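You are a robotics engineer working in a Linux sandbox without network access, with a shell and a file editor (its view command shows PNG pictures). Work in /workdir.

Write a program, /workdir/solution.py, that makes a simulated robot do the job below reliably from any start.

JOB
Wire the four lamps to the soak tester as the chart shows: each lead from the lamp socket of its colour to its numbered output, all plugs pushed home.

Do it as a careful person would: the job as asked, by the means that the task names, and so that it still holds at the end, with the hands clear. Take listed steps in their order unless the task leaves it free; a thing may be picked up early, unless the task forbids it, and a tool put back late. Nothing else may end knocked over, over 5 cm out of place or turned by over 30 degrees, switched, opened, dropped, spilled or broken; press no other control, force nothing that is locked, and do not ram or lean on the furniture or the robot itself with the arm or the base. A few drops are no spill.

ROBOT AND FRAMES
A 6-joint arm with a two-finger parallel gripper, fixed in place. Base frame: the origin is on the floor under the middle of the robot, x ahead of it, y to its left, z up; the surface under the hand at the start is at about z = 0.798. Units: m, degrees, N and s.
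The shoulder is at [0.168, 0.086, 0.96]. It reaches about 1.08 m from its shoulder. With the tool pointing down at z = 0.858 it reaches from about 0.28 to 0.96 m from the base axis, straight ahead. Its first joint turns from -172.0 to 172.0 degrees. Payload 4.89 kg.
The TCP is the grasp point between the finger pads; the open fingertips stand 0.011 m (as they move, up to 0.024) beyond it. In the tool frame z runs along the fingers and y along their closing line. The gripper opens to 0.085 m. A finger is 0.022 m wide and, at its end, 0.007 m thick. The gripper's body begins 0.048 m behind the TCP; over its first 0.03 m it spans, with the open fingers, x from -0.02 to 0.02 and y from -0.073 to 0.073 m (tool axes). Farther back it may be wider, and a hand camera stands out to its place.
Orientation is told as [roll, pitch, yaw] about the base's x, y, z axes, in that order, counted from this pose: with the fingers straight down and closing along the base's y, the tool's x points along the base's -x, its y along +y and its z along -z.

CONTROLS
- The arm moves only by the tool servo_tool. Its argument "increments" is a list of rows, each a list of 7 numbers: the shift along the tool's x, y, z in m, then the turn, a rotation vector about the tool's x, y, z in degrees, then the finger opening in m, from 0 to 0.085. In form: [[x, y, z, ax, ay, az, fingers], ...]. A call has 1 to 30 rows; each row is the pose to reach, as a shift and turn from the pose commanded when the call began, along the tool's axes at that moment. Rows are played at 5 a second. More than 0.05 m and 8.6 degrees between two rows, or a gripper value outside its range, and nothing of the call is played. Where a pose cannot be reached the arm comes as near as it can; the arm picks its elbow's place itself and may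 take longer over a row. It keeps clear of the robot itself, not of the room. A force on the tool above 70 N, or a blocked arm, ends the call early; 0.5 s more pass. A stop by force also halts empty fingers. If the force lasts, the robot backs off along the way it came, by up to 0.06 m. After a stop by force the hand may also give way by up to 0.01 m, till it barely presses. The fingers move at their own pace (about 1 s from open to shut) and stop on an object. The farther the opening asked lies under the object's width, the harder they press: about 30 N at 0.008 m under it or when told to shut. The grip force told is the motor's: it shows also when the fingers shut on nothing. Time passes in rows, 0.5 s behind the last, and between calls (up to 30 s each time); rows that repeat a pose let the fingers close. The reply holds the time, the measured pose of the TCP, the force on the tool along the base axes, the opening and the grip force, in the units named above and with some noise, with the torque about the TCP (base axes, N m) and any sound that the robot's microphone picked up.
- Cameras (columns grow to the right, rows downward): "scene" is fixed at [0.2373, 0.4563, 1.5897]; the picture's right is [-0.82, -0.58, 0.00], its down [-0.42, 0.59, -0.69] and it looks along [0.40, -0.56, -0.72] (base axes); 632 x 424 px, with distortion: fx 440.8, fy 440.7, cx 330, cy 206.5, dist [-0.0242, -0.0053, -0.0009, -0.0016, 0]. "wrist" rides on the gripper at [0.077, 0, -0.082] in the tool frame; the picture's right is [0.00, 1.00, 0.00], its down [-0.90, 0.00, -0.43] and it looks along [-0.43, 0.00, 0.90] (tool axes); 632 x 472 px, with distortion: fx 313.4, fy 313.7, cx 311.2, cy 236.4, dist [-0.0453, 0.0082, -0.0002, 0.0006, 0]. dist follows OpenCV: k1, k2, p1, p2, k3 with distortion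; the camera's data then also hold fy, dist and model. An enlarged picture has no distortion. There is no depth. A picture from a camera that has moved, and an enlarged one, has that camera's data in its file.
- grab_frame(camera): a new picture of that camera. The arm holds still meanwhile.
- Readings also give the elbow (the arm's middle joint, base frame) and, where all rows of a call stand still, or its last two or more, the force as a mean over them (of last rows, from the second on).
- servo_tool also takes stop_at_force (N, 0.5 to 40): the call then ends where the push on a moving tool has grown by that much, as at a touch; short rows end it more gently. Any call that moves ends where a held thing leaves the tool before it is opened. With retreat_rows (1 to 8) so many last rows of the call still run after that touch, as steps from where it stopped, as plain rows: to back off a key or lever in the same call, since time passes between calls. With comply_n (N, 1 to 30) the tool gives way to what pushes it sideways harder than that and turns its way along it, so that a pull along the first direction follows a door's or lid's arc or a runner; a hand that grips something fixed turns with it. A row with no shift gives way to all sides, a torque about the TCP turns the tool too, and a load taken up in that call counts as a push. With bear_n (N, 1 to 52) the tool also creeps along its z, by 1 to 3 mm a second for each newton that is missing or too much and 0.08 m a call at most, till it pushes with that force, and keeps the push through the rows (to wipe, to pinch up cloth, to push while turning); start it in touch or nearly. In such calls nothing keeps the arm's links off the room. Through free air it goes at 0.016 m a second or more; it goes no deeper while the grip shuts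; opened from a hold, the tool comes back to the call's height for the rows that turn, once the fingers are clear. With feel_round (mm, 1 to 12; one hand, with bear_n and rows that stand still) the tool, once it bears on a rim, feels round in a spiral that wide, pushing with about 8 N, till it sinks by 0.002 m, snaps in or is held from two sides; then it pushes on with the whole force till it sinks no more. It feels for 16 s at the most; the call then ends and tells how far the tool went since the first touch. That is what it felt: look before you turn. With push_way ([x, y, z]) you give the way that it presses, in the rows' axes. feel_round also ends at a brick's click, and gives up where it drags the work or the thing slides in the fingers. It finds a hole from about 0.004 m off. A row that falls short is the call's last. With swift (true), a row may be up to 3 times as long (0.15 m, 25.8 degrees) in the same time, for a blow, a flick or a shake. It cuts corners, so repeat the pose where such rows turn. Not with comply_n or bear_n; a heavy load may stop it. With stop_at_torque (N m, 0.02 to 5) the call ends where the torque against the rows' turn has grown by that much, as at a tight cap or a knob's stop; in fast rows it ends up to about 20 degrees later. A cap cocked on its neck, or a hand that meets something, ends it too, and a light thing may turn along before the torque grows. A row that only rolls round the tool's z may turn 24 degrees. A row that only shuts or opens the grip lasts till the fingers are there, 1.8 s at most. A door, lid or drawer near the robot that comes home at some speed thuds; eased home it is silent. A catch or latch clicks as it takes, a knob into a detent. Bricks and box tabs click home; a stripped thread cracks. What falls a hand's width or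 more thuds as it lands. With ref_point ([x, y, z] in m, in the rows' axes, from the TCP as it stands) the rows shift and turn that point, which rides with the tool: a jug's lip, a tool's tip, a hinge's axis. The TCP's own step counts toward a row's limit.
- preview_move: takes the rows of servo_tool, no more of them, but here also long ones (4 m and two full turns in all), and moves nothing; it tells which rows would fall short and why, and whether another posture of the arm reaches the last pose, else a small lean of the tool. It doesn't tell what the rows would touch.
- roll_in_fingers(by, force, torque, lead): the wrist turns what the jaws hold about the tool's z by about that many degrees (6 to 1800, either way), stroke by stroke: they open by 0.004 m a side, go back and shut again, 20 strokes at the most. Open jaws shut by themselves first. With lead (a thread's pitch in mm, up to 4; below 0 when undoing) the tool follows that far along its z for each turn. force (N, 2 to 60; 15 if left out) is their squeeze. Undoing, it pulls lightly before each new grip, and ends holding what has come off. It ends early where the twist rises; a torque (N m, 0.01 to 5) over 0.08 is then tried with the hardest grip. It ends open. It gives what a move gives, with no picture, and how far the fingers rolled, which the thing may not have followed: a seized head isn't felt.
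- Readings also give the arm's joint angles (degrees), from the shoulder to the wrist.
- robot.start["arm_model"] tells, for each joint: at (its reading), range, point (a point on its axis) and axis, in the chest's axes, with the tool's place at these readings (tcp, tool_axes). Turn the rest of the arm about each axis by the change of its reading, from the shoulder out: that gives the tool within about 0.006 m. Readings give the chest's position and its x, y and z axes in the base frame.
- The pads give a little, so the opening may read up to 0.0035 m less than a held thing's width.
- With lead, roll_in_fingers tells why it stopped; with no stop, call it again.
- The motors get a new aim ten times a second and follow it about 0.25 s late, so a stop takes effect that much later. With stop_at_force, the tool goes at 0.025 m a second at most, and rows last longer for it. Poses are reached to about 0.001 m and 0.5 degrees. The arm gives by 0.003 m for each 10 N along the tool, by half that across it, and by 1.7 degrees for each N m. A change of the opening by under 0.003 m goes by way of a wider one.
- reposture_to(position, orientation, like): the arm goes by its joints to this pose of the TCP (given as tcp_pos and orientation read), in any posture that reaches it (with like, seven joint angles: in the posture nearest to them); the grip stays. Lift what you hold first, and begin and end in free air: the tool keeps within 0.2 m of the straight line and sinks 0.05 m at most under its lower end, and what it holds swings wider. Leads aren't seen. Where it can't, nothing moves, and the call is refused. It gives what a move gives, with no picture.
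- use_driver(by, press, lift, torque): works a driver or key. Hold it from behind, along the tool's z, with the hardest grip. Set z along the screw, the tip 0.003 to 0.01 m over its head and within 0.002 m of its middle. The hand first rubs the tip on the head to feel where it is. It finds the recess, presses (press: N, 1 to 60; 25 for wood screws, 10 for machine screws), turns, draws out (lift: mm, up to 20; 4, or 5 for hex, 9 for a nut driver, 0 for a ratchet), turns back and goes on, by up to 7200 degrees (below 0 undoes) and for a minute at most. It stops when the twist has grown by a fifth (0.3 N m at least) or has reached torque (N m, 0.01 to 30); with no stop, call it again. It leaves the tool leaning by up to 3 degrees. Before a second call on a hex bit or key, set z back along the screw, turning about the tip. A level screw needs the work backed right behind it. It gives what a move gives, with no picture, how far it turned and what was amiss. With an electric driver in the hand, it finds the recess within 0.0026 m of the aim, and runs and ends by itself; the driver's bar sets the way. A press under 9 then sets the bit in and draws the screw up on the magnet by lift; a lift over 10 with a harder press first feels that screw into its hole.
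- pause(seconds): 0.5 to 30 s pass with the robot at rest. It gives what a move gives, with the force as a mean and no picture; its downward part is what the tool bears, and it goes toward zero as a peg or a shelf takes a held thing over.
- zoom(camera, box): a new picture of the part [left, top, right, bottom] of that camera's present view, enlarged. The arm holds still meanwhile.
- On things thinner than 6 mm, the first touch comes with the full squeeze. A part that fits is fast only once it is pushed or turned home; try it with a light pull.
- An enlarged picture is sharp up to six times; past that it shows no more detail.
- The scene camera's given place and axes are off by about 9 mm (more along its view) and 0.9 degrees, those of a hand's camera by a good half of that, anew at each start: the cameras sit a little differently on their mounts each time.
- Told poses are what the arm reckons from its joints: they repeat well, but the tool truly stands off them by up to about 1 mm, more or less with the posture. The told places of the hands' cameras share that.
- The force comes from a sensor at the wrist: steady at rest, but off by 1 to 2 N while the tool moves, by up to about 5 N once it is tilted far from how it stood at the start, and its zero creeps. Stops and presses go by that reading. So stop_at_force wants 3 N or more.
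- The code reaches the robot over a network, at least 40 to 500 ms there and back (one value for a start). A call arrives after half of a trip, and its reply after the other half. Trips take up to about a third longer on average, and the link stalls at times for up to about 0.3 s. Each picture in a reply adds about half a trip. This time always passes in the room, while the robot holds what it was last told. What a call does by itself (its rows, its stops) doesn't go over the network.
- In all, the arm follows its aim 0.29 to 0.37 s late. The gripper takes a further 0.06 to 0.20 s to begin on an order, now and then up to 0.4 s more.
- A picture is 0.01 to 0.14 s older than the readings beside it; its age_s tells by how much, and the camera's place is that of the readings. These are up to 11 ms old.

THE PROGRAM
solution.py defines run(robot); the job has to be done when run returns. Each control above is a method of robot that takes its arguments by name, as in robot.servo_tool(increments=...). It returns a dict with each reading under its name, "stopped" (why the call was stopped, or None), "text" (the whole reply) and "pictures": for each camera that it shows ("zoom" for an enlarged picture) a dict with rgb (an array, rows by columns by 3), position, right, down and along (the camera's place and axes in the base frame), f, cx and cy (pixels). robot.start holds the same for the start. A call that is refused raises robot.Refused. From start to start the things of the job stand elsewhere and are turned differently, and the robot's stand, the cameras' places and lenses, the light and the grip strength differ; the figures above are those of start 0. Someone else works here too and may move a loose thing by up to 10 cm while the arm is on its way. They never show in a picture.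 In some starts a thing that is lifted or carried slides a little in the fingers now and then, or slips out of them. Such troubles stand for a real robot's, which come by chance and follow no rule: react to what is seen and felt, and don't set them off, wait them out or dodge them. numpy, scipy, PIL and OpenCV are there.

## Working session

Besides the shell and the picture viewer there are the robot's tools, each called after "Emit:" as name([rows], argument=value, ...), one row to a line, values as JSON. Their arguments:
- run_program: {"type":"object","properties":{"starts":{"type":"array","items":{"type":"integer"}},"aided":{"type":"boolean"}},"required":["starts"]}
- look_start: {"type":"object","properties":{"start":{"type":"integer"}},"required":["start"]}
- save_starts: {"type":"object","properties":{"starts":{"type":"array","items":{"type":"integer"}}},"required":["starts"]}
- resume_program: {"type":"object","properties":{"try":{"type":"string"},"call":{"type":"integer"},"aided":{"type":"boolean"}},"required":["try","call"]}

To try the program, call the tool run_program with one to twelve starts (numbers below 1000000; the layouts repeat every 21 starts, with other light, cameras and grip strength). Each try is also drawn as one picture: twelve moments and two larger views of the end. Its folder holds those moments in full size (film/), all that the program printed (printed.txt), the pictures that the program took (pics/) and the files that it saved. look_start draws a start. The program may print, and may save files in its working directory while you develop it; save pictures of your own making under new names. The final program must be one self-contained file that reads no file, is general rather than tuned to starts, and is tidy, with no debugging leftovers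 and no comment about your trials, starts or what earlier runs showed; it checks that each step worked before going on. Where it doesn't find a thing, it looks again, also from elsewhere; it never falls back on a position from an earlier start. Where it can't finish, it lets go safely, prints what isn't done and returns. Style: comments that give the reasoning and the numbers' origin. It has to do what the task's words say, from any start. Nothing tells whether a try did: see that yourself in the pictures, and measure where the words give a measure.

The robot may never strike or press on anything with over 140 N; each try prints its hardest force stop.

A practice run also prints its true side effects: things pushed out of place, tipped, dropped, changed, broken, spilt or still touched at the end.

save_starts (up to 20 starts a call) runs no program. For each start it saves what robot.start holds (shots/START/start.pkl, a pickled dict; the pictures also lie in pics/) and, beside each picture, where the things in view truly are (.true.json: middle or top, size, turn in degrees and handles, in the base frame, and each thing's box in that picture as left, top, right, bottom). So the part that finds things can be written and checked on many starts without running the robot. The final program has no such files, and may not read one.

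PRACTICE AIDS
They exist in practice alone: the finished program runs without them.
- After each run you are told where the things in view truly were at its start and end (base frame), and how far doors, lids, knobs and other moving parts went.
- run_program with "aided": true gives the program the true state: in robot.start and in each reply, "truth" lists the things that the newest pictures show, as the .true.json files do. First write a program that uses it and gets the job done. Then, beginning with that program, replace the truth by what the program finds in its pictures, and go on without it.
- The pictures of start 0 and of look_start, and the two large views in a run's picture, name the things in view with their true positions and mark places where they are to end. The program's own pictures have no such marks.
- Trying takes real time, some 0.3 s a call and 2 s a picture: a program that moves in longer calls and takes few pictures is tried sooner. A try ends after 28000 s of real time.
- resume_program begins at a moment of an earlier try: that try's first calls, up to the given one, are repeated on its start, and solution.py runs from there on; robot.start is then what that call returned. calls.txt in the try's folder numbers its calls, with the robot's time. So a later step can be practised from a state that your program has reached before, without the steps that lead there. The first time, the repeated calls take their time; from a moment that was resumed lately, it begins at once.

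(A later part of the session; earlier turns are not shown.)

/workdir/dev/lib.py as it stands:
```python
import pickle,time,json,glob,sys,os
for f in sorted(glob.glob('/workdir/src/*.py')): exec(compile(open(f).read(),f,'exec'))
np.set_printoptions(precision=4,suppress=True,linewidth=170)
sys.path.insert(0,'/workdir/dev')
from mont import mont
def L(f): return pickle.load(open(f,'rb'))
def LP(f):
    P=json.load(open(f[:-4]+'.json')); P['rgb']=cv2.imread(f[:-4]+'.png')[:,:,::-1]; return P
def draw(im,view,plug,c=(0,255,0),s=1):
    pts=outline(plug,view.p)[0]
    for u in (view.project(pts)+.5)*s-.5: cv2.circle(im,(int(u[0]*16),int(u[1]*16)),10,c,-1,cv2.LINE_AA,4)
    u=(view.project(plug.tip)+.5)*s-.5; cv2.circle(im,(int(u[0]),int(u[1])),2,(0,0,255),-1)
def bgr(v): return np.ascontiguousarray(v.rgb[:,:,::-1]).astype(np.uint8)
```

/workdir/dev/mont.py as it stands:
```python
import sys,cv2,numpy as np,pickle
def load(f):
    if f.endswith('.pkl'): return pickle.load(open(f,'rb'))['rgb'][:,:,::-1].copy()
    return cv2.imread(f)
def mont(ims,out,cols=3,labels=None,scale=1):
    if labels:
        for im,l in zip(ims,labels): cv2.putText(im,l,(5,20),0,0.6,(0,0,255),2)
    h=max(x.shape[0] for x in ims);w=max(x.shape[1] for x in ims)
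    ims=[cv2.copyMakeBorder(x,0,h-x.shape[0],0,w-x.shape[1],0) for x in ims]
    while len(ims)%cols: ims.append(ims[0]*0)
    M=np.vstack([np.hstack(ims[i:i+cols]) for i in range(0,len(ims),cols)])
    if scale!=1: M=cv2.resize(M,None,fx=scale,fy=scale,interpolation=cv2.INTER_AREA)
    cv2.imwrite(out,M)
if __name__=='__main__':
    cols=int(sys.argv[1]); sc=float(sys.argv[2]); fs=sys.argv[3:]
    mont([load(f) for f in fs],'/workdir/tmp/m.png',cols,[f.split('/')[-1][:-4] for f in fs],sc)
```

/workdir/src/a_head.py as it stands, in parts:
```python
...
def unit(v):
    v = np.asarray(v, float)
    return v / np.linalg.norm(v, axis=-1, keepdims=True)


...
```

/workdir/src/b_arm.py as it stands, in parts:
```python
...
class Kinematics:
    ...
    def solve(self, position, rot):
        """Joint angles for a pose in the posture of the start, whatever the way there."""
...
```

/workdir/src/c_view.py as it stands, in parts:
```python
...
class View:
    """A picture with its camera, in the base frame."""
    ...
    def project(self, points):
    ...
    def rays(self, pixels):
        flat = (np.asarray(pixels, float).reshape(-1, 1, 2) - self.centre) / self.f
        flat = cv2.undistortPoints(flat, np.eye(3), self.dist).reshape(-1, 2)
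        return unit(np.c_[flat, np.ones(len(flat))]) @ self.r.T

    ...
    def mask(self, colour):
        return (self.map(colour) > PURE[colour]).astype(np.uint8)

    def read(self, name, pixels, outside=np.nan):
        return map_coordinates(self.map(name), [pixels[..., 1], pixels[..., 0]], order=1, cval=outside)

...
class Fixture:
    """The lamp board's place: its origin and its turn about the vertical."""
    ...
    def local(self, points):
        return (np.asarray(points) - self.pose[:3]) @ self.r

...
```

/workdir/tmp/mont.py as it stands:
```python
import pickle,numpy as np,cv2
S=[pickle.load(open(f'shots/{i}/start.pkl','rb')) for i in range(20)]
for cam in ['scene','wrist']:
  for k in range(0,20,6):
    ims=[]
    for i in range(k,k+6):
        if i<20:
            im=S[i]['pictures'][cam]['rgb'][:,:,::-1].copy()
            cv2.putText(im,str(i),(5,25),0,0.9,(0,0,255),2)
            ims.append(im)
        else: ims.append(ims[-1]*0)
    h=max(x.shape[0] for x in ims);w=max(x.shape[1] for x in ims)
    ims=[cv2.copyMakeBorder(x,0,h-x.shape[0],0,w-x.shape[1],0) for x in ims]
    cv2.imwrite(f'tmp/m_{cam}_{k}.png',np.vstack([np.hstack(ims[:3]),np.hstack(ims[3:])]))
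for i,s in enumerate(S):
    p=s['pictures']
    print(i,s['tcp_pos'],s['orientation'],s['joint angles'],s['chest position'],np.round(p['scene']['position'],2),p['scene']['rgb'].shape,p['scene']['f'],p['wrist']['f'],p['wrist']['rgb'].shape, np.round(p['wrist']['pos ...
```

View /workdir/tmp/m.png

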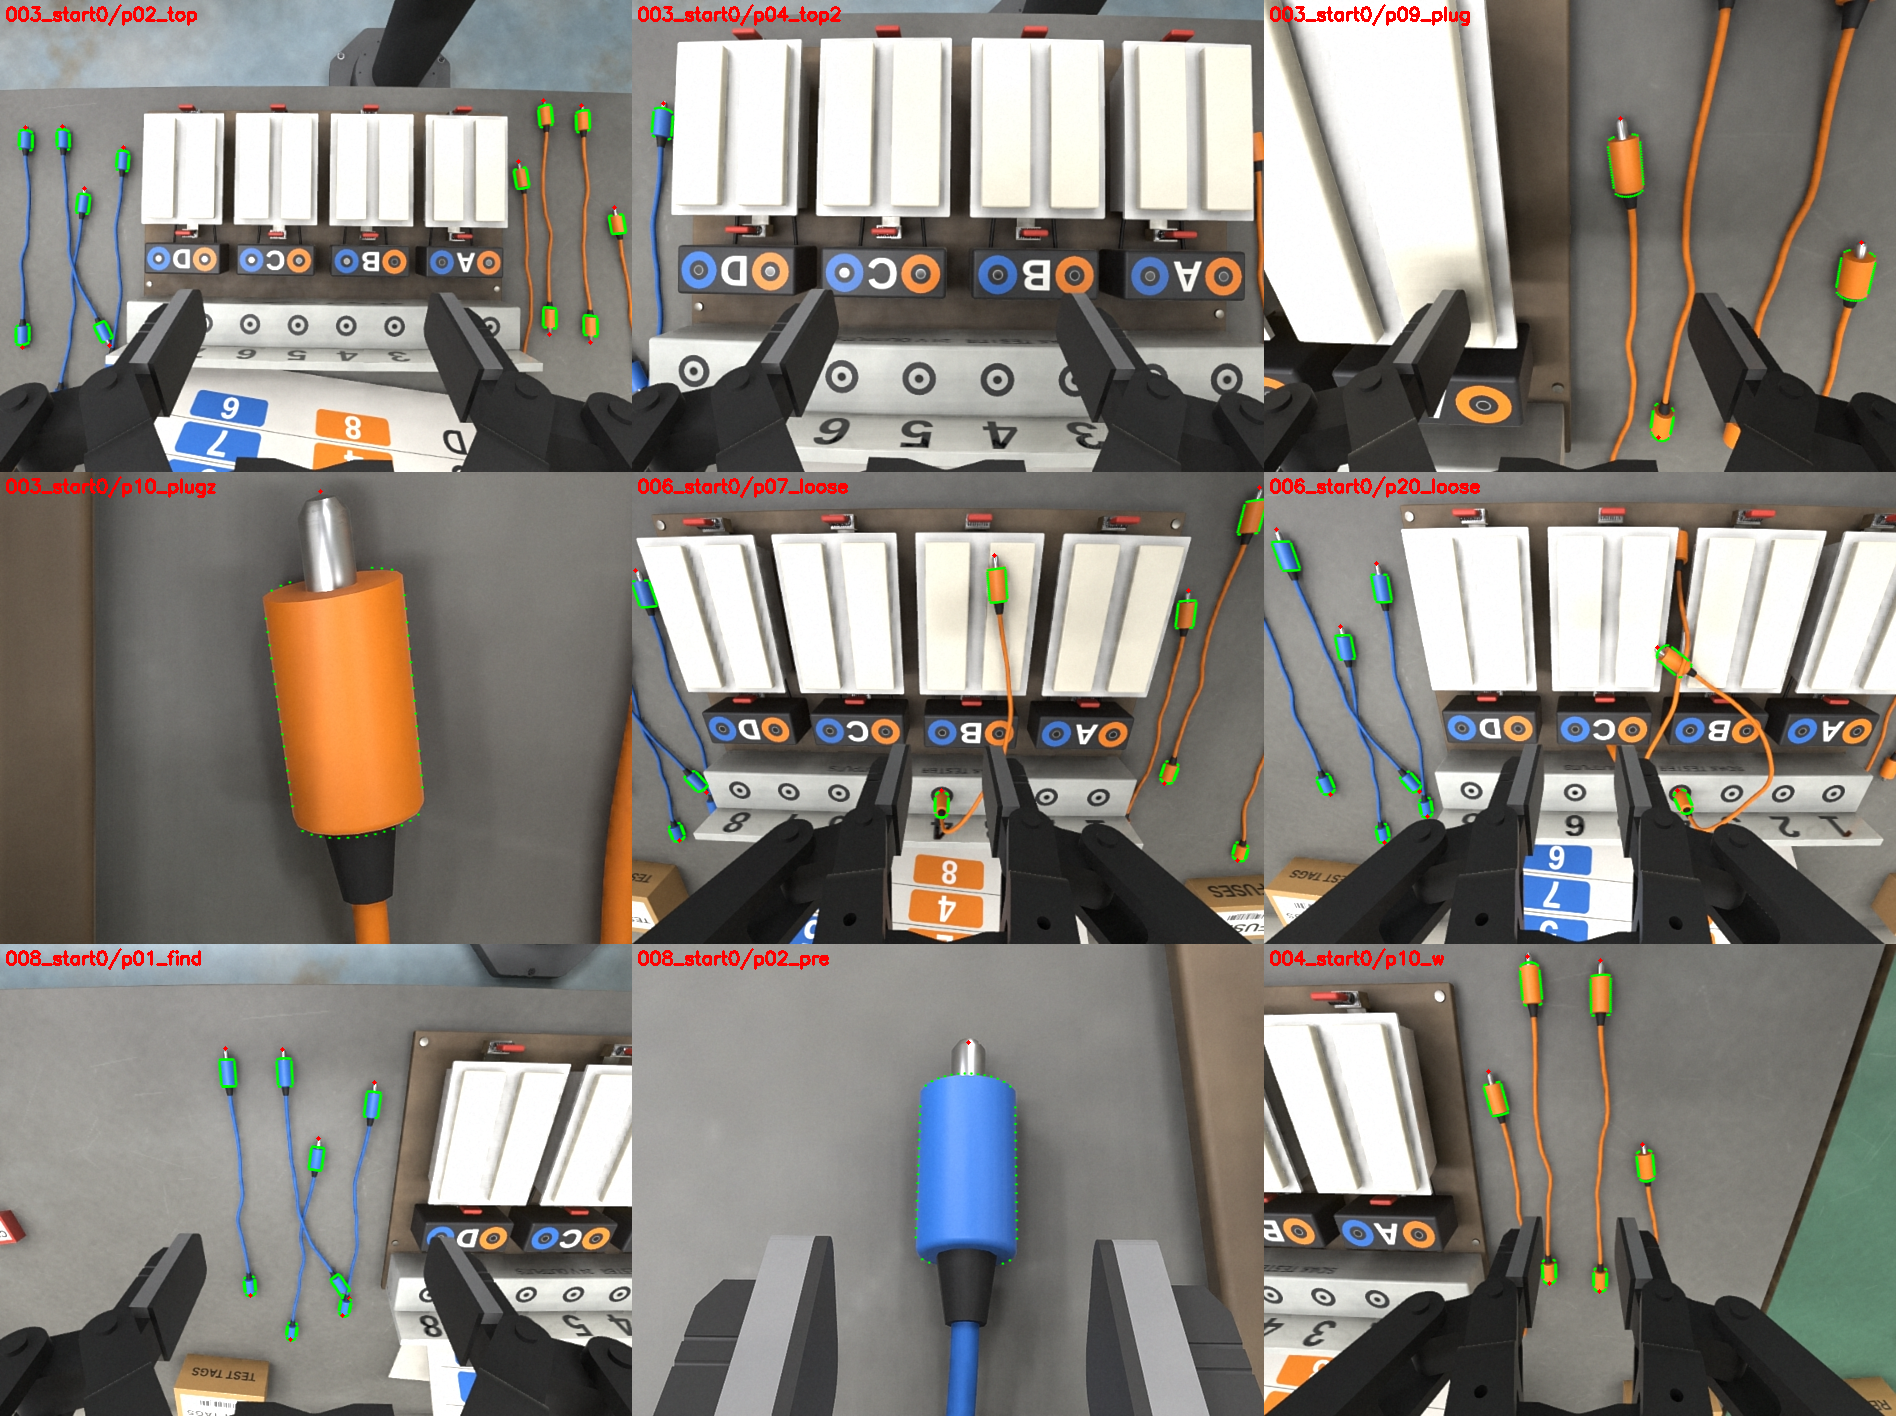

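```bash
cd /workdir && python3 dev/mont.py 3 1 runs/006_start0/p{06_over,11_over,12_done,13_done,19_over,23_turn2,24_over,25_done,26_done}.pkl; cat runs/006_start0/printed.txt
```

```text
down t 8.7 pos [0.4087, 0.1157, 0.7622] ori [0.1, 57.9, 2.3] F [3.2, -2.5, 3.3] M [0.24, -0.15, -0.34] w 0.0299 0.1 q [-1.1, 38.7, 0.0, 105.0, 85.9, 92.8, -1.8] err [-0.3908  0.173   0.1184]
grip t 10.6 pos [0.4088, 0.1157, 0.7622] ori [0.1, 57.9, 2.3] F [3.2, -2.3, 3.5] M [0.23, -0.17, -0.31] w 0.015 30.0 q [-1.1, 38.7, 0.0, 105.0, 85.9, 92.8, -1.8] err [-0.2908  0.173   0.1184]
top t 21.2 pos [0.4711, -0.2372, 1.107] ori [-51.8, -30.6, 103.2] F [-4.3, 3.7, -3.1] M [-0.08, -0.63, -0.63] w 0.015 29.8 q [-73.7, -8.1, 0.0, 112.8, 77.7, 36.7, -175.6] err [0.3508 3.4022 0.9486]
1 hang hand [-0.1236  0.0185  1.1061] [(array([-0.1093,  0.0361,  1.098 ]), -9.0, 43), (array([-0.1533,  0.0671,  0.882 ]), 88.0, 4)]
3 lay1 hand [-0.0486  0.0173  1.0061] [(array([-0.0363,  0.0311,  0.997 ]), -9.0, 44), (array([-0.1333,  0.0811,  0.824 ]), 97.0, 40)]
4 lay2 hand [0.05   0.0157 0.9223] [(array([0.0567, 0.0261, 0.908 ]), -8.0, 24), (array([-0.1513,  0.0731,  0.817 ]), 99.0, 75)]
5 lay3 hand [0.076  0.0152 0.8653] [(array([0.0757, 0.0241, 0.847 ]), -7.0, 3), (array([-0.1463,  0.0731,  0.814 ]), 95.0, 88)]
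over t 33.5 pos [0.67, -0.2438, 0.8397] ori [0.7, -30.3, 74.0] F [-2.0, 0.2, -2.0] M [0.11, -0.27, -0.12] w 0.015 29.4 q [-43.3, 36.5, 0.0, 88.6, 109.4, 63.8, -121.2] err [-4.6896 -5.4782 -2.6   ]
STOP stopped in row 9: the force on the tool changed by as much as was asked; the commanded pose now lies on the row's line, as far along as the tool got
in t 36.4 pos [0.6713, -0.2441, 0.8285] ori [0.7, -31.0, 74.0] F [-1.7, 0.8, -0.8] M [0.11, -0.37, -0.14] w 0.015 30.0 q [-43.4, 37.7, 0.0, 88.6, 110.2, 63.2, -121.5] err [0. 0. 0.]
tip [  0.5533  -0.8172 -10.0583]
8 loose hand [-0.085  0.034  0.998] [(array([0.0807, 0.0291, 0.813 ]), -8.0, 1), (array([-0.1463,  0.0741,  0.814 ]), 99.0, 90)]
[('o', [0.448, -0.185, 0.814], 99.0, 90)]
down t 49.6 pos [0.4603, -0.183, 0.8299] ori [-0.2, 45.9, 8.9] F [-0.5, -1.7, 25.5] M [0.48, 0.34, -0.28] w 0.0299 1.2 q [-28.3, 30.0, 0.0, 102.8, 93.4, 115.9, -27.8] err [-0.3808 -0.0084  6.5048]
grip t 51.9 pos [0.4608, -0.1807, 0.8307] ori [-0.1, 46.0, 8.8] F [1.7, 5.2, 26.5] M [0.47, 0.24, -0.36] w 0.015 28.8 q [-28.1, 30.0, 0.0, 102.6, 93.1, 115.7, -27.5] err [0.1192 2.2916 7.3048]
9 pick2 hand [-0.1336  0.0761  0.8234] [(array([0.0807, 0.0291, 0.813 ]), -8.0, 1), (array([-0.1463,  0.0761,  0.813 ]), 99.0, 90)]
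10 turn2 hand [-0.0094 -0.03    0.8582] [(array([0.0807, 0.0291, 0.813 ]), -8.0, 1), (array([ 0.0067, -0.0299,  0.847 ]), 88.0, 1)]
over t 60.6 pos [0.585, -0.2892, 0.836] ori [-0.9, -44.7, 0.4] F [-2.3, 2.8, -1.1] M [-0.27, -0.34, -0.26] w 0.015 29.1 q [-56.0, 30.3, 0.0, 129.6, 189.5, 54.8, -46.4] err [-1.3096  0.5     0.7612]
STOP stopped in row 7: the force on the tool changed by as much as was asked; the commanded pose now lies on the row's line, as far along as the tool got
in t 63.1 pos [0.5848, -0.2893, 0.8299] ori [-1.2, -45.3, 0.8] F [-1.8, 3.6, 0.8] M [-0.3, -0.42, -0.31] w 0.015 28.5 q [-56.2, 31.6, 0.0, 129.8, 191.3, 54.2, -46.7] err [0. 0. 0.]
tip [ 0.0861 -0.7361 -1.2842]
13 done hand [-0.05    0.07    1.0454] [(array([0.0807, 0.0291, 0.813 ]), -8.0, 1), (array([-0.0793,  0.0001,  0.809 ]), 145.0, 88)]
down t 78.7 pos [0.5556, 0.1687, 0.7639] ori [0.7, 58.5, 12.4] F [3.5, -2.6, 3.6] M [0.33, -0.15, -0.41] w 0.0303 0.1 q [6.2, 54.7, 0.0, 71.3, 67.5, 94.6, -3.3] err [-0.17   -0.4395  1.8184]
grip t 80.4 pos [0.5556, 0.1687, 0.7639] ori [0.7, 58.5, 12.4] F [3.3, -2.2, 3.9] M [0.31, -0.18, -0.37] w 0.015 29.9 q [6.2, 54.7, 0.0, 71.3, 67.6, 94.6, -3.3] err [-0.17   -0.4395  1.8184]
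top t 90.5 pos [0.4662, -0.3278, 1.0594] ori [-45.6, -34.5, 100.5] F [-3.5, 2.6, -3.3] M [0.02, -0.55, -0.5] w 0.015 29.6 q [-75.7, 6.4, 0.0, 103.2, 78.5, 42.4, -175.4] err [ -4.3932  21.7184 -44.2252]
14 hang hand [-0.1237 -0.0904  1.1036] [(array([0.0807, 0.0291, 0.813 ]), -8.0, 1), (array([-0.0793,  0.0001,  0.809 ]), 145.0, 88)]
16 lay1 hand [-0.0506 -0.0737  1.0036] [(array([0.0807, 0.0291, 0.813 ]), -8.0, 1), (array([-0.0793,  0.0001,  0.809 ]), 145.0, 88)]
17 lay2 hand [ 0.051  -0.0505  0.9209] [(array([0.0807, 0.0291, 0.813 ]), -8.0, 1), (array([-0.0783, -0.0009,  0.809 ]), 147.0, 88)]
18 lay3 hand [ 0.076  -0.0448  0.8653] [(array([0.0807, 0.0291, 0.813 ]), -8.0, 1), (array([-0.0773, -0.0009,  0.809 ]), 147.0, 89)]
STOP stopped in row 2: the force on the tool passed its limit at 85 N (the readings are from after the stop); the commanded pose is now the measured one
over t 102.0 pos [0.6344, -0.3275, 0.8201] ori [3.6, -23.3, 70.6] F [-10.1, 3.6, 6.0] M [0.15, -0.15, 0.03] w 0.015 29.7 q [-48.2, 39.0, 0.0, 85.6, 109.5, 71.6, -122.1] err [0.  0.1 0. ]
STOP stopped in row 5: the force on the tool changed by as much as was asked; the commanded pose now lies on the row's line, as far along as the tool got
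in t 104.1 pos [0.6343, -0.3275, 0.8201] ori [3.5, -23.3, 70.5] F [-6.7, 0.9, 2.6] M [0.17, -0.16, -0.03] w 0.015 30.4 q [-48.2, 38.9, 0.0, 85.8, 109.8, 71.6, -121.9] err [0. 0. 0.]
tip [-39.2167 -28.7978 -20.0039]
21 loose hand [-0.085 -0.086  0.998] [(array([0.0807, 0.0291, 0.813 ]), -8.0, 1), (array([-0.0773, -0.0009,  0.809 ]), 146.0, 89)]
[('o', [0.517, -0.26, 0.809], 146.0, 89)]
down t 118.4 pos [0.5265, -0.2512, 0.8268] ori [-0.1, 45.5, 56.0] F [1.9, -6.1, 15.6] M [0.38, 0.38, -0.18] w 0.0296 0.0 q [-24.3, 31.2, 0.0, 111.3, 132.9, 134.8, -76.4] err [ 2.3206 -1.8439  3.4048]
grip t 120.5 pos [0.5262, -0.2503, 0.8233] ori [-0.6, 45.2, 55.8] F [2.8, -3.4, 6.2] M [0.41, 0.07, -0.25] w 0.015 28.7 q [-24.4, 31.3, 0.0, 111.8, 134.2, 134.5, -76.8] err [ 2.0206 -0.9439 -0.0952]
22 pick2 hand [-0.0701  0.0097  0.8234] [(array([0.0807, 0.0291, 0.813 ]), -8.0, 1), (array([-0.0733, -0.0009,  0.809 ]), 143.0, 89)]
23 turn2 hand [-0.0144  0.03    0.8582] [(array([0.0807, 0.0291, 0.813 ]), -8.0, 1), (array([0.0017, 0.0291, 0.846 ]), 28.0, 1)]
over t 129.6 pos [0.5794, -0.2287, 0.8346] ori [-0.1, -45.1, 0.1] F [-2.4, 3.1, -1.2] M [-0.25, -0.39, -0.3] w 0.0143 29.8 q [-52.1, 29.1, 0.0, 135.7, 196.5, 56.1, -42.3] err [ 1.6904 -0.1    -0.6388]
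STOP stopped in row 6: the held thing left the tool; the commanded pose is now the measured one
in t 131.9 pos [0.5801, -0.2292, 0.8243] ori [-0.4, -45.4, 0.4] F [-2.1, 2.6, -2.5] M [-0.27, -0.38, -0.3] w 0.0143 29.6 q [-52.1, 31.3, 0.0, 135.7, 199.0, 55.9, -42.2] err [0. 0. 0.]
tip [ 0.4458 -0.2457 -6.8369]
26 done hand [-0.05    0.13    1.0454] [(array([0.0807, 0.0291, 0.813 ]), -8.0, 1), (array([0.0007, 0.0291, 0.813 ]), 26.0, 1)]
```

View /workdir/tmp/m.png

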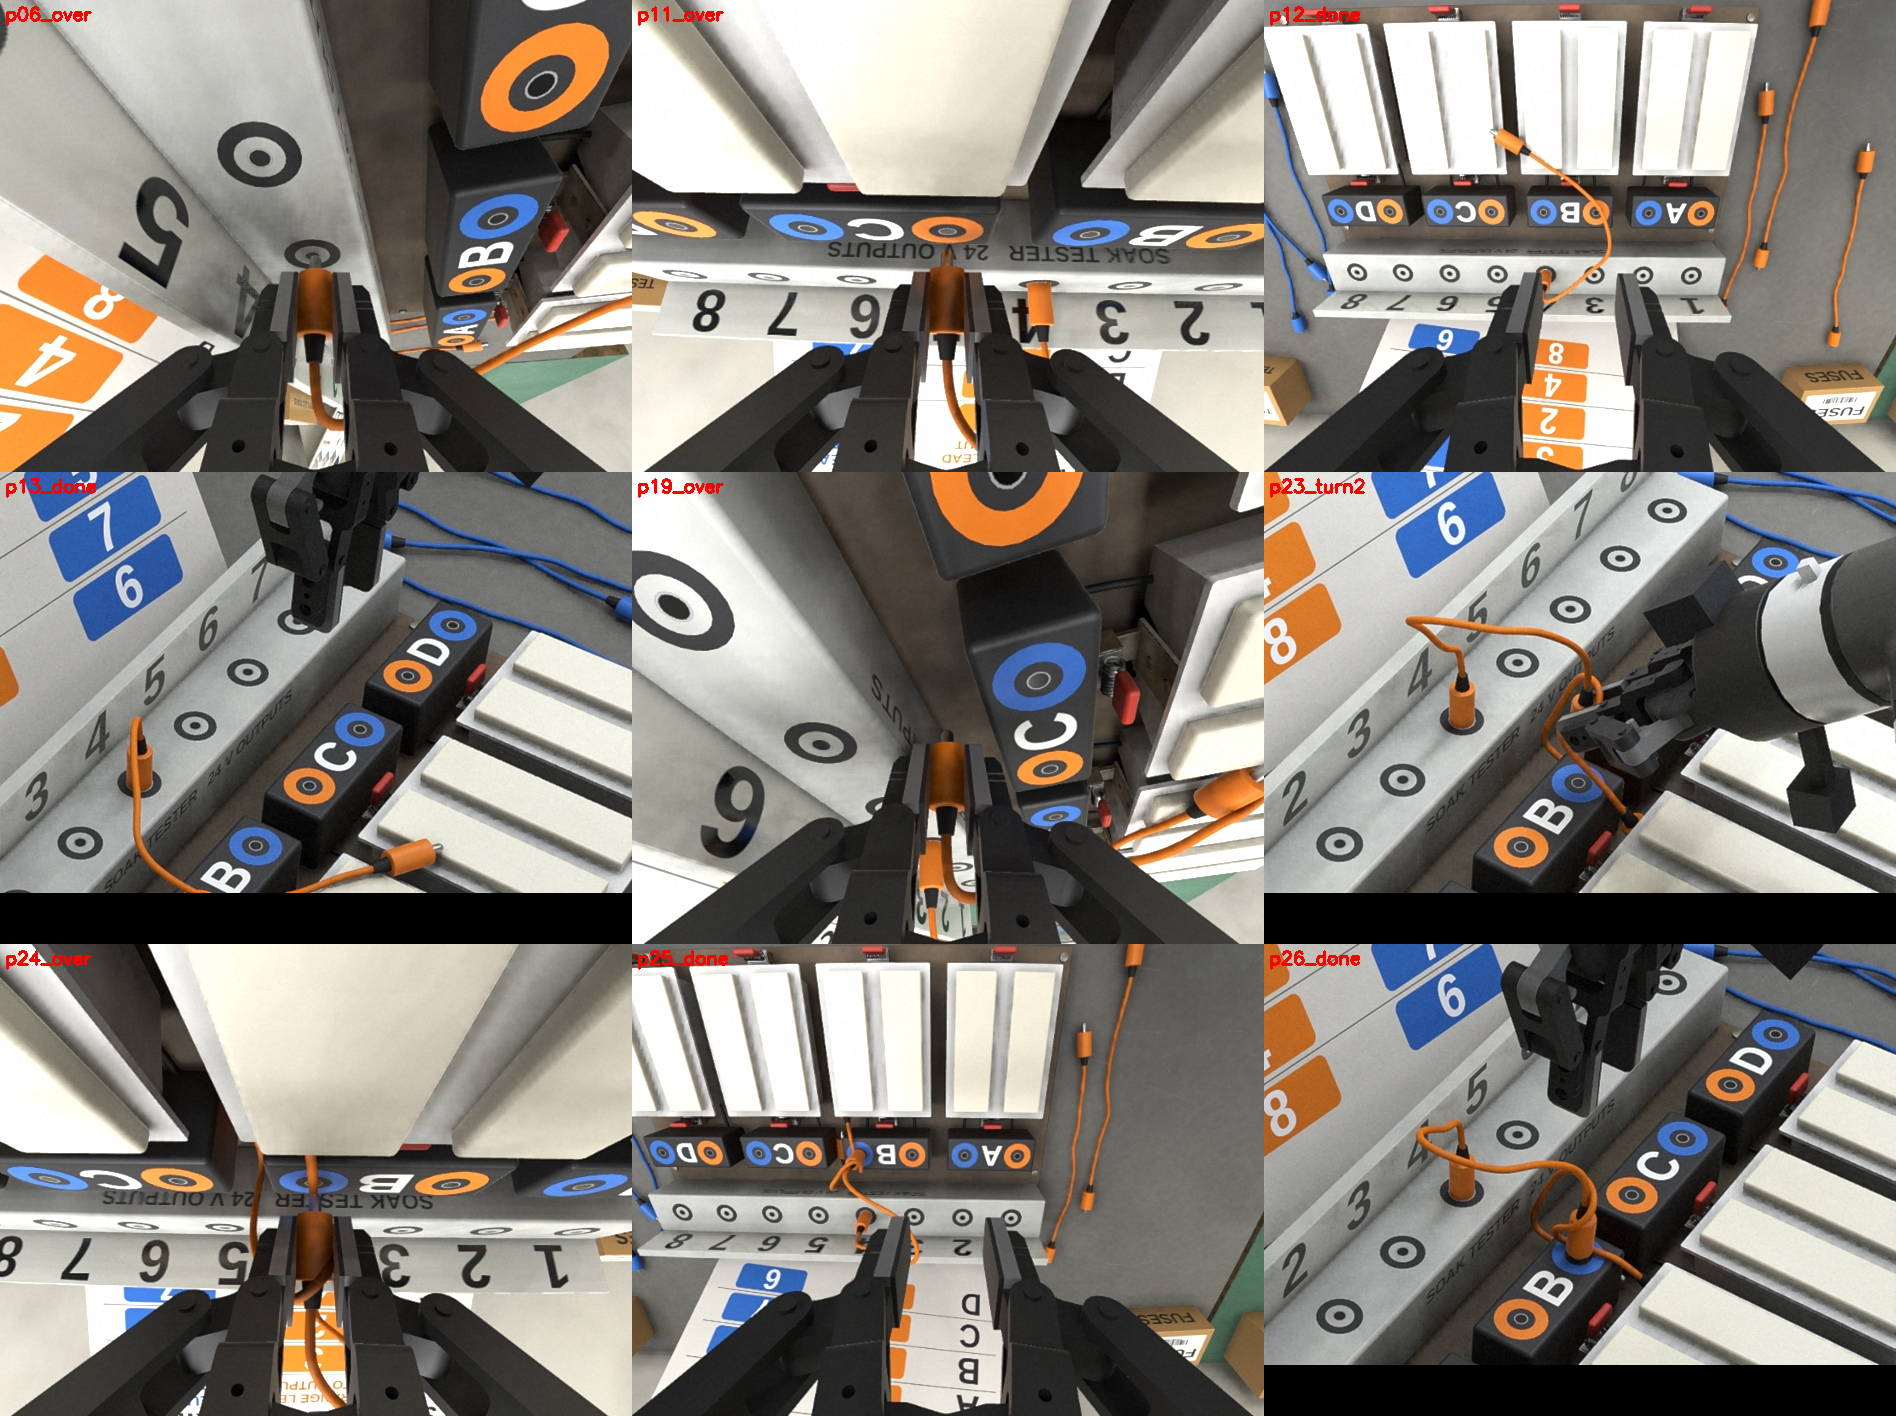

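```bash
cd /workdir && python3 dev/mont.py 3 1 runs/004_start0/p0{1,2,3,4,5,6,7,8,9}_cal.pkl; cat dev/e2.py; cat shots/3/pics/000_scene.true.json | head -c 2500
```

```text
def look_pose(X, az, tilt, dist):
    # camera looks at X; az = tool yaw, tilt = camera axis off vertical
    R = rv([0,0,az]) @ rv([0,25.5-tilt,0]) @ R0
    along = R @ np.array([-0.43,0,0.903])
    return np.array(X) - along*dist - R @ np.array([0.077,0,-0.082]), R
def run(robot):
    a = Arm(robot)
    X=np.array([0.60,-0.255,0.80])
    for az,tilt,dist,dy in [(0,5,.36,0),(0,35,.33,0),(50,25,.33,0.05),(-50,25,.33,-0.05),(-90,10,.36,0),(90,10,.38,0),(0,10,.22,0.12),(0,10,.22,-0.12),(0,50,.2,0)]:
        p,R=look_pose(X+[0,dy,0],az,tilt,dist)
        a.go(p,R,w=0.085,hold=2); a.show(); a.pic(name='cal')
    a.go([0.5,0.1,0.95], R0)
    for w in (0.03,0.015,0.0):
        a.go(w=w,hold=4); a.show(); a.pic(name='w')
    S=a.pic('scene')
    a.go([0.45,0.1,0.85], rv([0,0,-35])@rv([0,60,0])@R0, w=0.015, hold=2); a.show()
    a.pic('scene', box=box_at(S,a.p+a.R@[0.02,0,-0.06],70), name='hand')
    a.go([0.45,0.1,0.90], rv([0,0,55])@rv([0,60,0])@R0, w=0.015, hold=2); a.show()
    a.pic('scene', box=box_at(S,a.p+a.R@[0.02,0,-0.06],70), name='hand')
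{"time_s": 0.0, "things": [{"name": "orange test lead", "centre": [0.499, 0.125, 0.743], "corners": [[0.624, 0.128, 0.747], [0.624, 0.128, 0.747], [0.373, 0.12, 0.747], [0.373, 0.12, 0.747]], "top_z": 0.747, "box": [209, 123, 279, 169]}, {"name": "orange plug", "centre": [0.352, 0.119, 0.747], "size": [0.015, 0.015, 0.046], "yaw": -88.0, "tilt": 90, "foot_top_z": [0.739, 0.756], "box": [194, 167, 210, 178]}, {"name": "orange plug", "centre": [0.645, 0.129, 0.747], "size": [0.015, 0.015, 0.046], "yaw": -88.0, "tilt": 90, "foot_top_z": [0.739, 0.756]}, {"name": "blue test lead", "centre": [0.509, -0.45, 0.743], "corners": [[0.635, -0.447, 0.747], [0.635, -0.447, 0.747], [0.383, -0.451, 0.747], [0.383, -0.451, 0.747]], "top_z": 0.747, "box": [359, 250, 432, 318]}, {"name": "blue plug", "centre": [0.362, -0.452, 0.747], "size": [0.015, 0.015, 0.046], "yaw": -89.0, "tilt": 90, "foot_top_z": [0.739, 0.756], "box": [343, 317, 360, 332]}, {"name": "blue plug", "centre": [0.656, -0.447, 0.747], "size": [0.015, 0.015, 0.046], "yaw": -89.0, "tilt": 90, "foot_top_z": [0.739, 0.756], "box": [432, 239, 444, 251]}, {"name": "orange test lead", "centre": [0.517, 0.182, 0.743], "corners": [[0.64, 0.176, 0.747], [0.395, 0.191, 0.747], [0.395, 0.191, 0.747], [0.64, 0.176, 0.747]], "top_z": 0.747, "box": [201, 112, 273, 151]}, {"name": "orange plug", "centre": [0.374, 0.192, 0.747], "size": [0.015, 0.015, 0.046], "yaw": -93.0, "tilt": 90, "foot_top_z": [0.739, 0.756], "box": [187, 149, 202, 158]}, {"name": "orange plug", "centre": [0.661, 0.175, 0.747], "size": [0.015, 0.015, 0.046], "yaw": -93.0, "tilt": 90, "foot_top_z": [0.739, 0.756], "box": [272, 104, 286, 112]}, {"name": "blue test lead", "centre": [0.507, -0.501, 0.743], "corners": [[0.63, -0.5, 0.747], [0.63, -0.5, 0.747], [0.384, -0.5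, 0.747], [0.384, -0.5, 0.747]], "top_z": 0.747, "box": [375, 266, 448, 334]}, {"name": "blue plug", "centre": [0.363, -0.5, 0.747], "size": [0.015, 0.015, 0.046], "yaw": -90.0, "tilt": 90, "foot_top_z": [0.739, 0.756], "box": [360, 333, 376, 348]}, {"name": "blue plug", "centre": [0.651, -0.5, 0.747], "size": [0.015, 0.015, 0.046], "yaw": -90.0, "tilt": 90, "foot_top_z": [0.739, 0.756], "box": [447, 254, 460, 267]}, {"name": "orange test lead", "centre": [0.567, 0.256, 0.743], "corners": [[0.686, 0.218, 0.747], [0.449, 0.301, 0.747], [0.449, 0.301, 0.747], [0.686, 0.218, 0.747]], "top_z": 0.747, "box": [196, 97, 277, 120]}, {"name": "orange plug", "centre": [0.43, 0.307, 0.747], "size":
```

View /workdir/tmp/m.png

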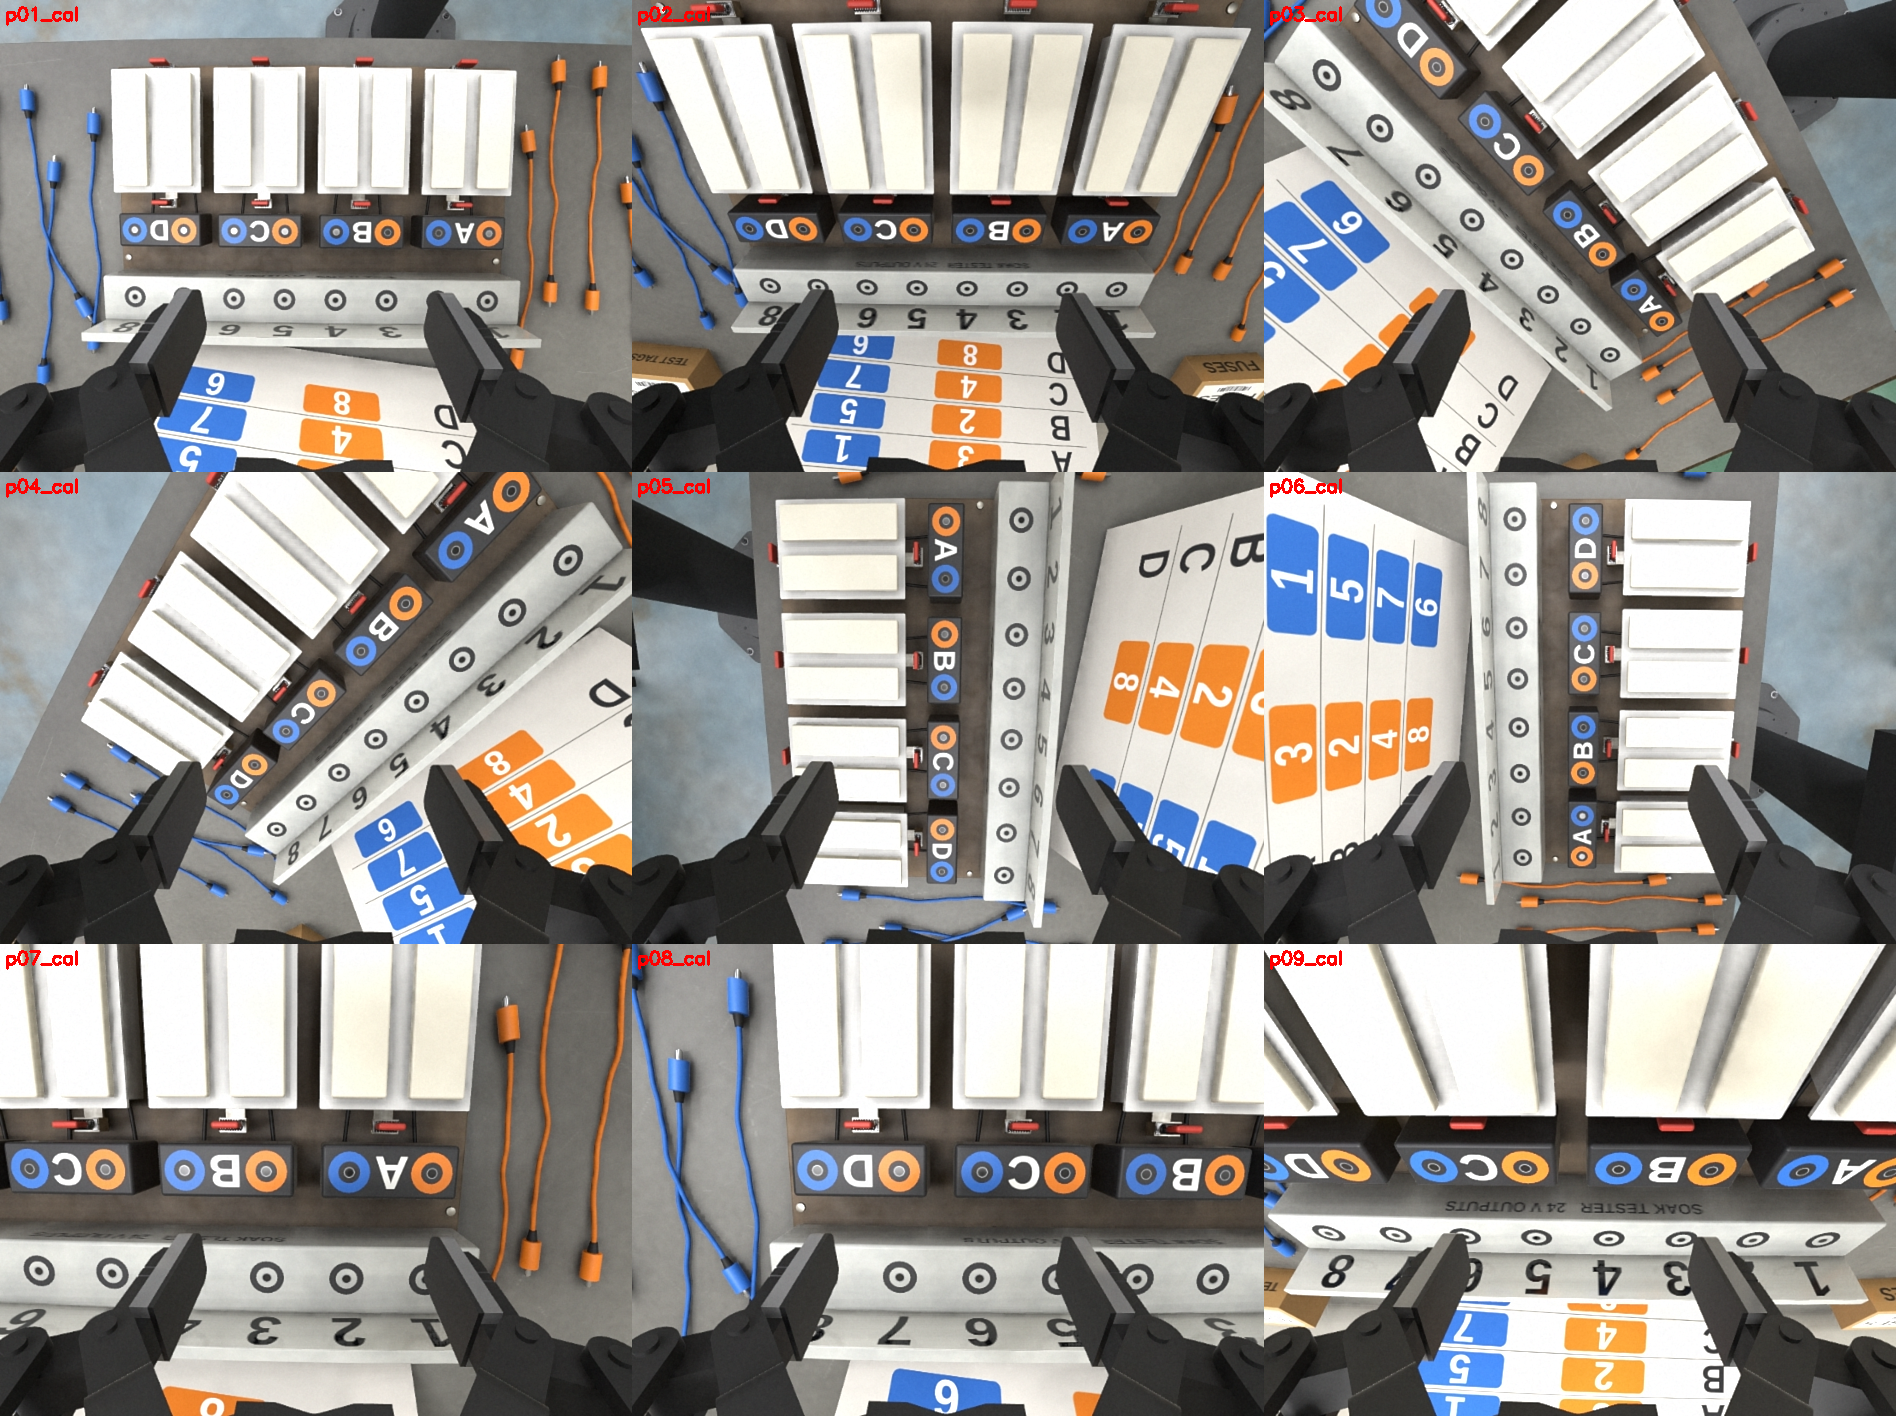

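```bash
cd /workdir && cat > tmp/t2.py <<'EOF'
exec(open('dev/lib.py').read())
print({t['name'] for i in range(20) for t in json.load(open(f'shots/{i}/pics/000_scene.true.json'))['things']})
fx=Fixture([0.5943,-0.2590,0.7954,0.03]); me=np.array([0.0002,0.0027,-0.003,0.38,-0.67,-0.73])
V={k:View(L(f'runs/004_start0/p0{k}_cal.pkl'),me) for k in range(1,10)}
def tri(obs):
    A=np.zeros((3,3));b=np.zeros(3)
    for k,uv in obs:
        v=V[k]; r=v.rays(np.array(uv,float))[0]; M=np.eye(3)-np.outer(r,r); A+=M;b+=M@v.p
    return np.linalg.solve(A,b)
def cen(k,col,uv):
    v=V[k]; m=v.mask(col); n,lab,st,c=cv2.connectedComponentsWithStats(m)
    i=1+np.argmin(np.linalg.norm(c[1:]-uv,axis=1)+1e3*(st[1:,4]<300)); 
    pts=np.argwhere(lab==i)[:,::-1].astype(np.float32); h=cv2.convexHull(pts); M=cv2.moments(h)
    return (k,[M['m10']/M['m00'],M['m01']/M['m00']])
P={}
P['o4']=tri([cen(2,'orange',[338,354]),cen(6,'orange',[155,262]),cen(5,'orange',[494,210]),cen(1,'orange',[342,402])])
P['o3']=tri([cen(2,'orange',[337,386]),cen(6,'orange',[120,267]),cen(5,'orange',[535,215])])
P['o2']=tri([cen(2,'orange',[336,422]),cen(6,'orange',[80,273]),cen(5,'orange',[582,220])])
P['b3']=tri([cen(2,'blue',[222,379]),cen(6,'blue',[126,124])])
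P['b2']=tri([cen(2,'blue',[216,411]),cen(6,'blue',[83,117])])
for k in P: print(k,fx.local(P[k]))
for a,b in (('o4','o3'),('o3','o2'),('b3','b2'),('o3','b3'),('o2','b2')): print(a,b,P[b]-P[a],np.linalg.norm(P[b]-P[a]))
up=unit(P['o2']-P['o4']); rt=unit(P['b2']+P['b3']-P['o2']-P['o3']); n=unit(np.cross(rt,up)); print(up,rt,n,up@rt,np.degrees(np.arcsin(up[2])))
# rectified views
ims=[]
g=np.stack(np.meshgrid(np.arange(-.25,.3,.001),np.arange(.3,-.15,-.001)),-1)
pts=P['o4']+g[...,:1]*rt+g[...,1:]*up
S=View(L('shots/0/start.pkl')['pictures']['scene'])
for v in (V[6],V[5],V[2],S):
    uv=v.project(pts).astype(np.float32); ims.append(cv2.remap(bgr(v),uv[...,0],uv[...,1],cv2.INTER_LINEAR))
g=np.stack(np.meshgrid(np.arange(.25,-.25,-.0005),np.arange(.06,-.01,-.0005)),-1)
pts=fx.at(np.stack([g[...,0]*0+.108,g[...,0],g[...,1]],-1))
r=[]
for k in (9,2,4):
    uv=V[k].project(pts).astype(np.float32); r.append(cv2.remap(bgr(V[k]),uv[...,0],uv[...,1],cv2.INTER_LINEAR))
r=np.vstack(r); ims+= [r[:,:500].copy(),r[:,500:].copy()]
mont(ims,'tmp/m.png',3)
EOF
python3 tmp/t2.py
```

```text
{'blue plug', 'orange test lead', 'blue test lead', 'orange plug'}
o4 [0.1803 0.0468 0.0456]
o3 [0.2299 0.0368 0.0418]
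o2 [0.2478 0.0413 0.0815]
b3 [ 0.2072 -0.1181  0.0433]
b2 [ 0.2281 -0.1212  0.0796]
o4 o3 [ 0.0496 -0.01   -0.0038] 0.050728903525687284
o3 o2 [0.0179 0.0045 0.0397] 0.04380124956546337
b3 b2 [ 0.0209 -0.0031  0.0363] 0.042010071307411155
o3 b3 [-0.0226 -0.155   0.0015] 0.15661406140008974
o2 b2 [-0.0196 -0.1625 -0.0019] 0.1636829114495002
[ 0.8806 -0.072   0.4684] [-0.132  -0.9913 -0.0014] [-0.4649  0.0606  0.8833] -0.04549686457320346 27.928361010784002
```

View /workdir/tmp/m.png

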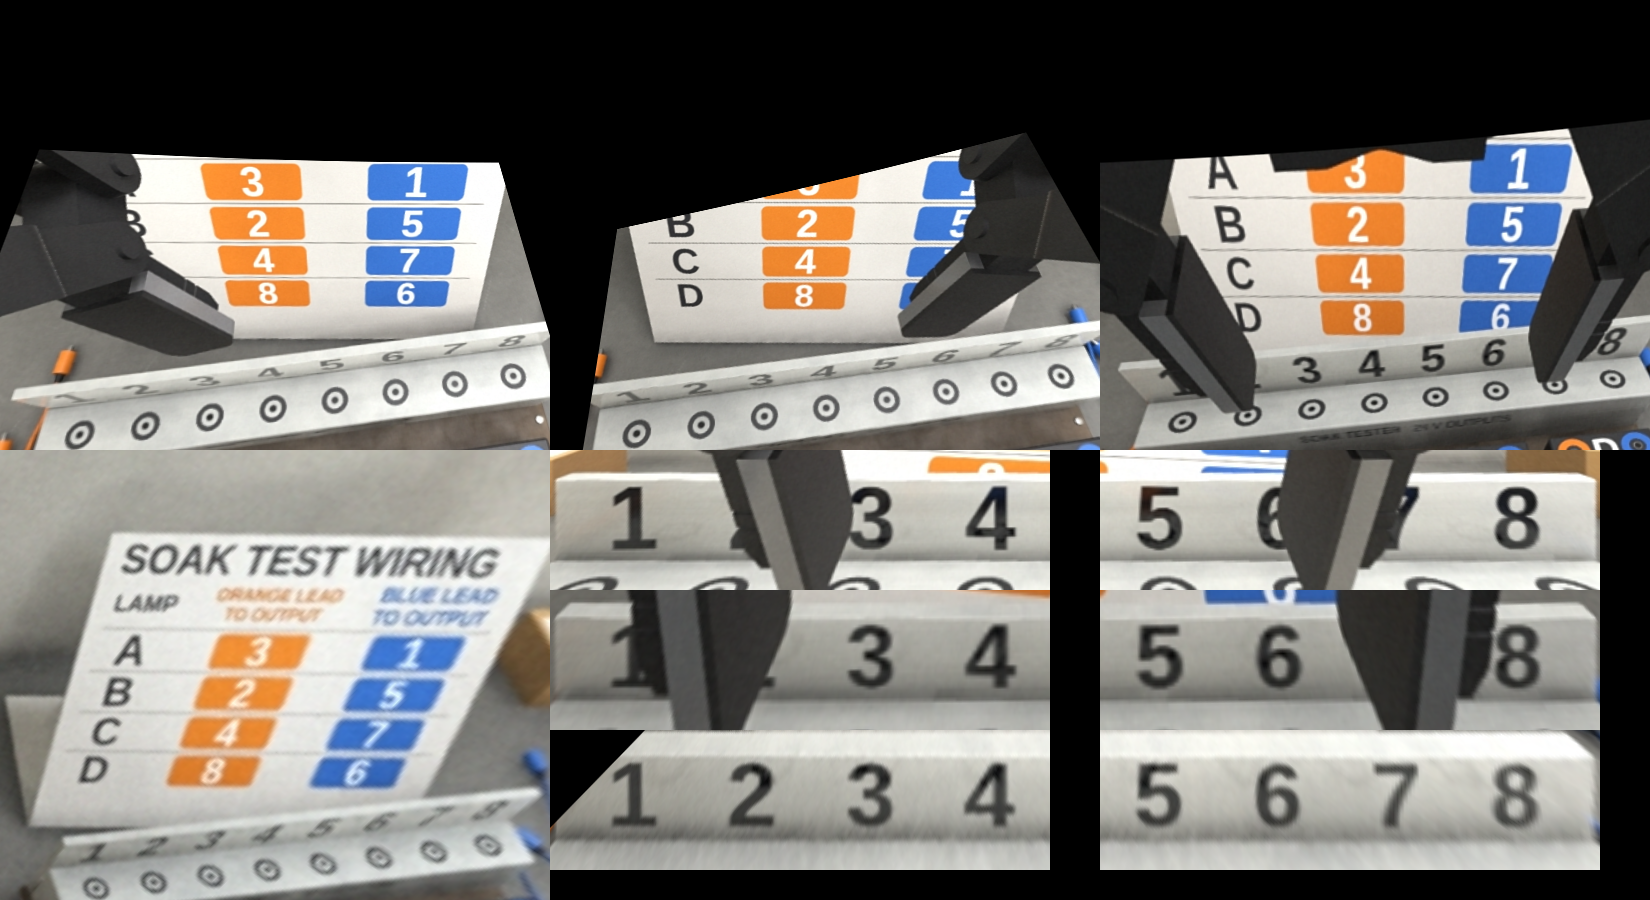

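```bash
cd /workdir && cat > tmp/t2.py <<'EOF'
exec(open('dev/lib.py').read())
fx=Fixture([0.5943,-0.2590,0.7954,0.03]); me=np.array([0.0002,0.0027,-0.003,0.38,-0.67,-0.73])
V={k:View(L(f'runs/004_start0/p0{k}_cal.pkl'),me) for k in range(1,10)}
def tri(obs):
    A=np.zeros((3,3));b=np.zeros(3)
    for k,uv in obs:
        v=V[k]; r=v.rays(np.array(uv,float))[0]; M=np.eye(3)-np.outer(r,r); A+=M;b+=M@v.p
    return np.linalg.solve(A,b)
P={}
P['o4']=tri([(2,[338,354]),(6,[154,262]),(5,[494,210]),(1,[342,402])])
P['o3']=tri([(2,[337,386]),(6,[120,267]),(5,[535,215])])
P['o2']=tri([(2,[336,422]),(6,[79,273]),(5,[582,220])])
P['b4']=tri([(2,[228,349]),(6,[163,132]),(1,[214,384])])
P['b3']=tri([(2,[223,379]),(6,[126,125]),(1,[202,420])])
P['b2']=tri([(2,[216,411]),(6,[83,117])])
for k in P: print(k,fx.local(P[k]))
for a,b in (('o4','o3'),('o3','o2'),('b4','b3'),('b3','b2'),('o3','b3'),('o2','b2')): print(a,b,P[b]-P[a],np.linalg.norm(P[b]-P[a]))
up=unit(P['o2']-P['o4']+P['b2']-P['b4']); rt=unit(P['b2']+P['b3']-P['o2']-P['o3']); n=unit(np.cross(rt,up)); print(up,rt,n,up@rt,np.degrees(np.arcsin(up[2])))
ims=[]
g=np.stack(np.meshgrid(np.arange(-.25,.3,.001),np.arange(.3,-.15,-.001)),-1)
pts=P['o4']+g[...,:1]*rt+g[...,1:]*up
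S=View(L('shots/0/start.pkl')['pictures']['scene'])
for v in (V[6],V[5],V[2],S):
    uv=v.project(pts).astype(np.float32); ims.append(cv2.remap(bgr(v),uv[...,0],uv[...,1],cv2.INTER_LINEAR))
mont(ims,'tmp/m.png',2)
EOF
python3 tmp/t2.py
```

```text
o4 [0.2074 0.0401 0.0066]
o3 [0.2307 0.0377 0.0415]
o2 [0.2505 0.0355 0.0795]
b4 [ 0.179  -0.112   0.0204]
b3 [ 0.2042 -0.116   0.0493]
b2 [ 0.2265 -0.12    0.081 ]
o4 o3 [ 0.0233 -0.0023  0.0349] 0.04197051974464933
o3 o2 [ 0.0198 -0.0022  0.038 ] 0.04291276295966362
b4 b3 [ 0.0252 -0.0039  0.0289] 0.03857860325292979
b3 b2 [ 0.0223 -0.0039  0.0317] 0.03894333838197216
o3 b3 [-0.0264 -0.1537  0.0079] 0.15616517548287276
o2 b2 [-0.0239 -0.1555  0.0016] 0.15734970236537696
[ 0.5596 -0.0765  0.8252] [-0.1605 -0.9866  0.0301] [-0.8118  0.1493  0.5645] 0.010477044618548469 55.607435298884035
```

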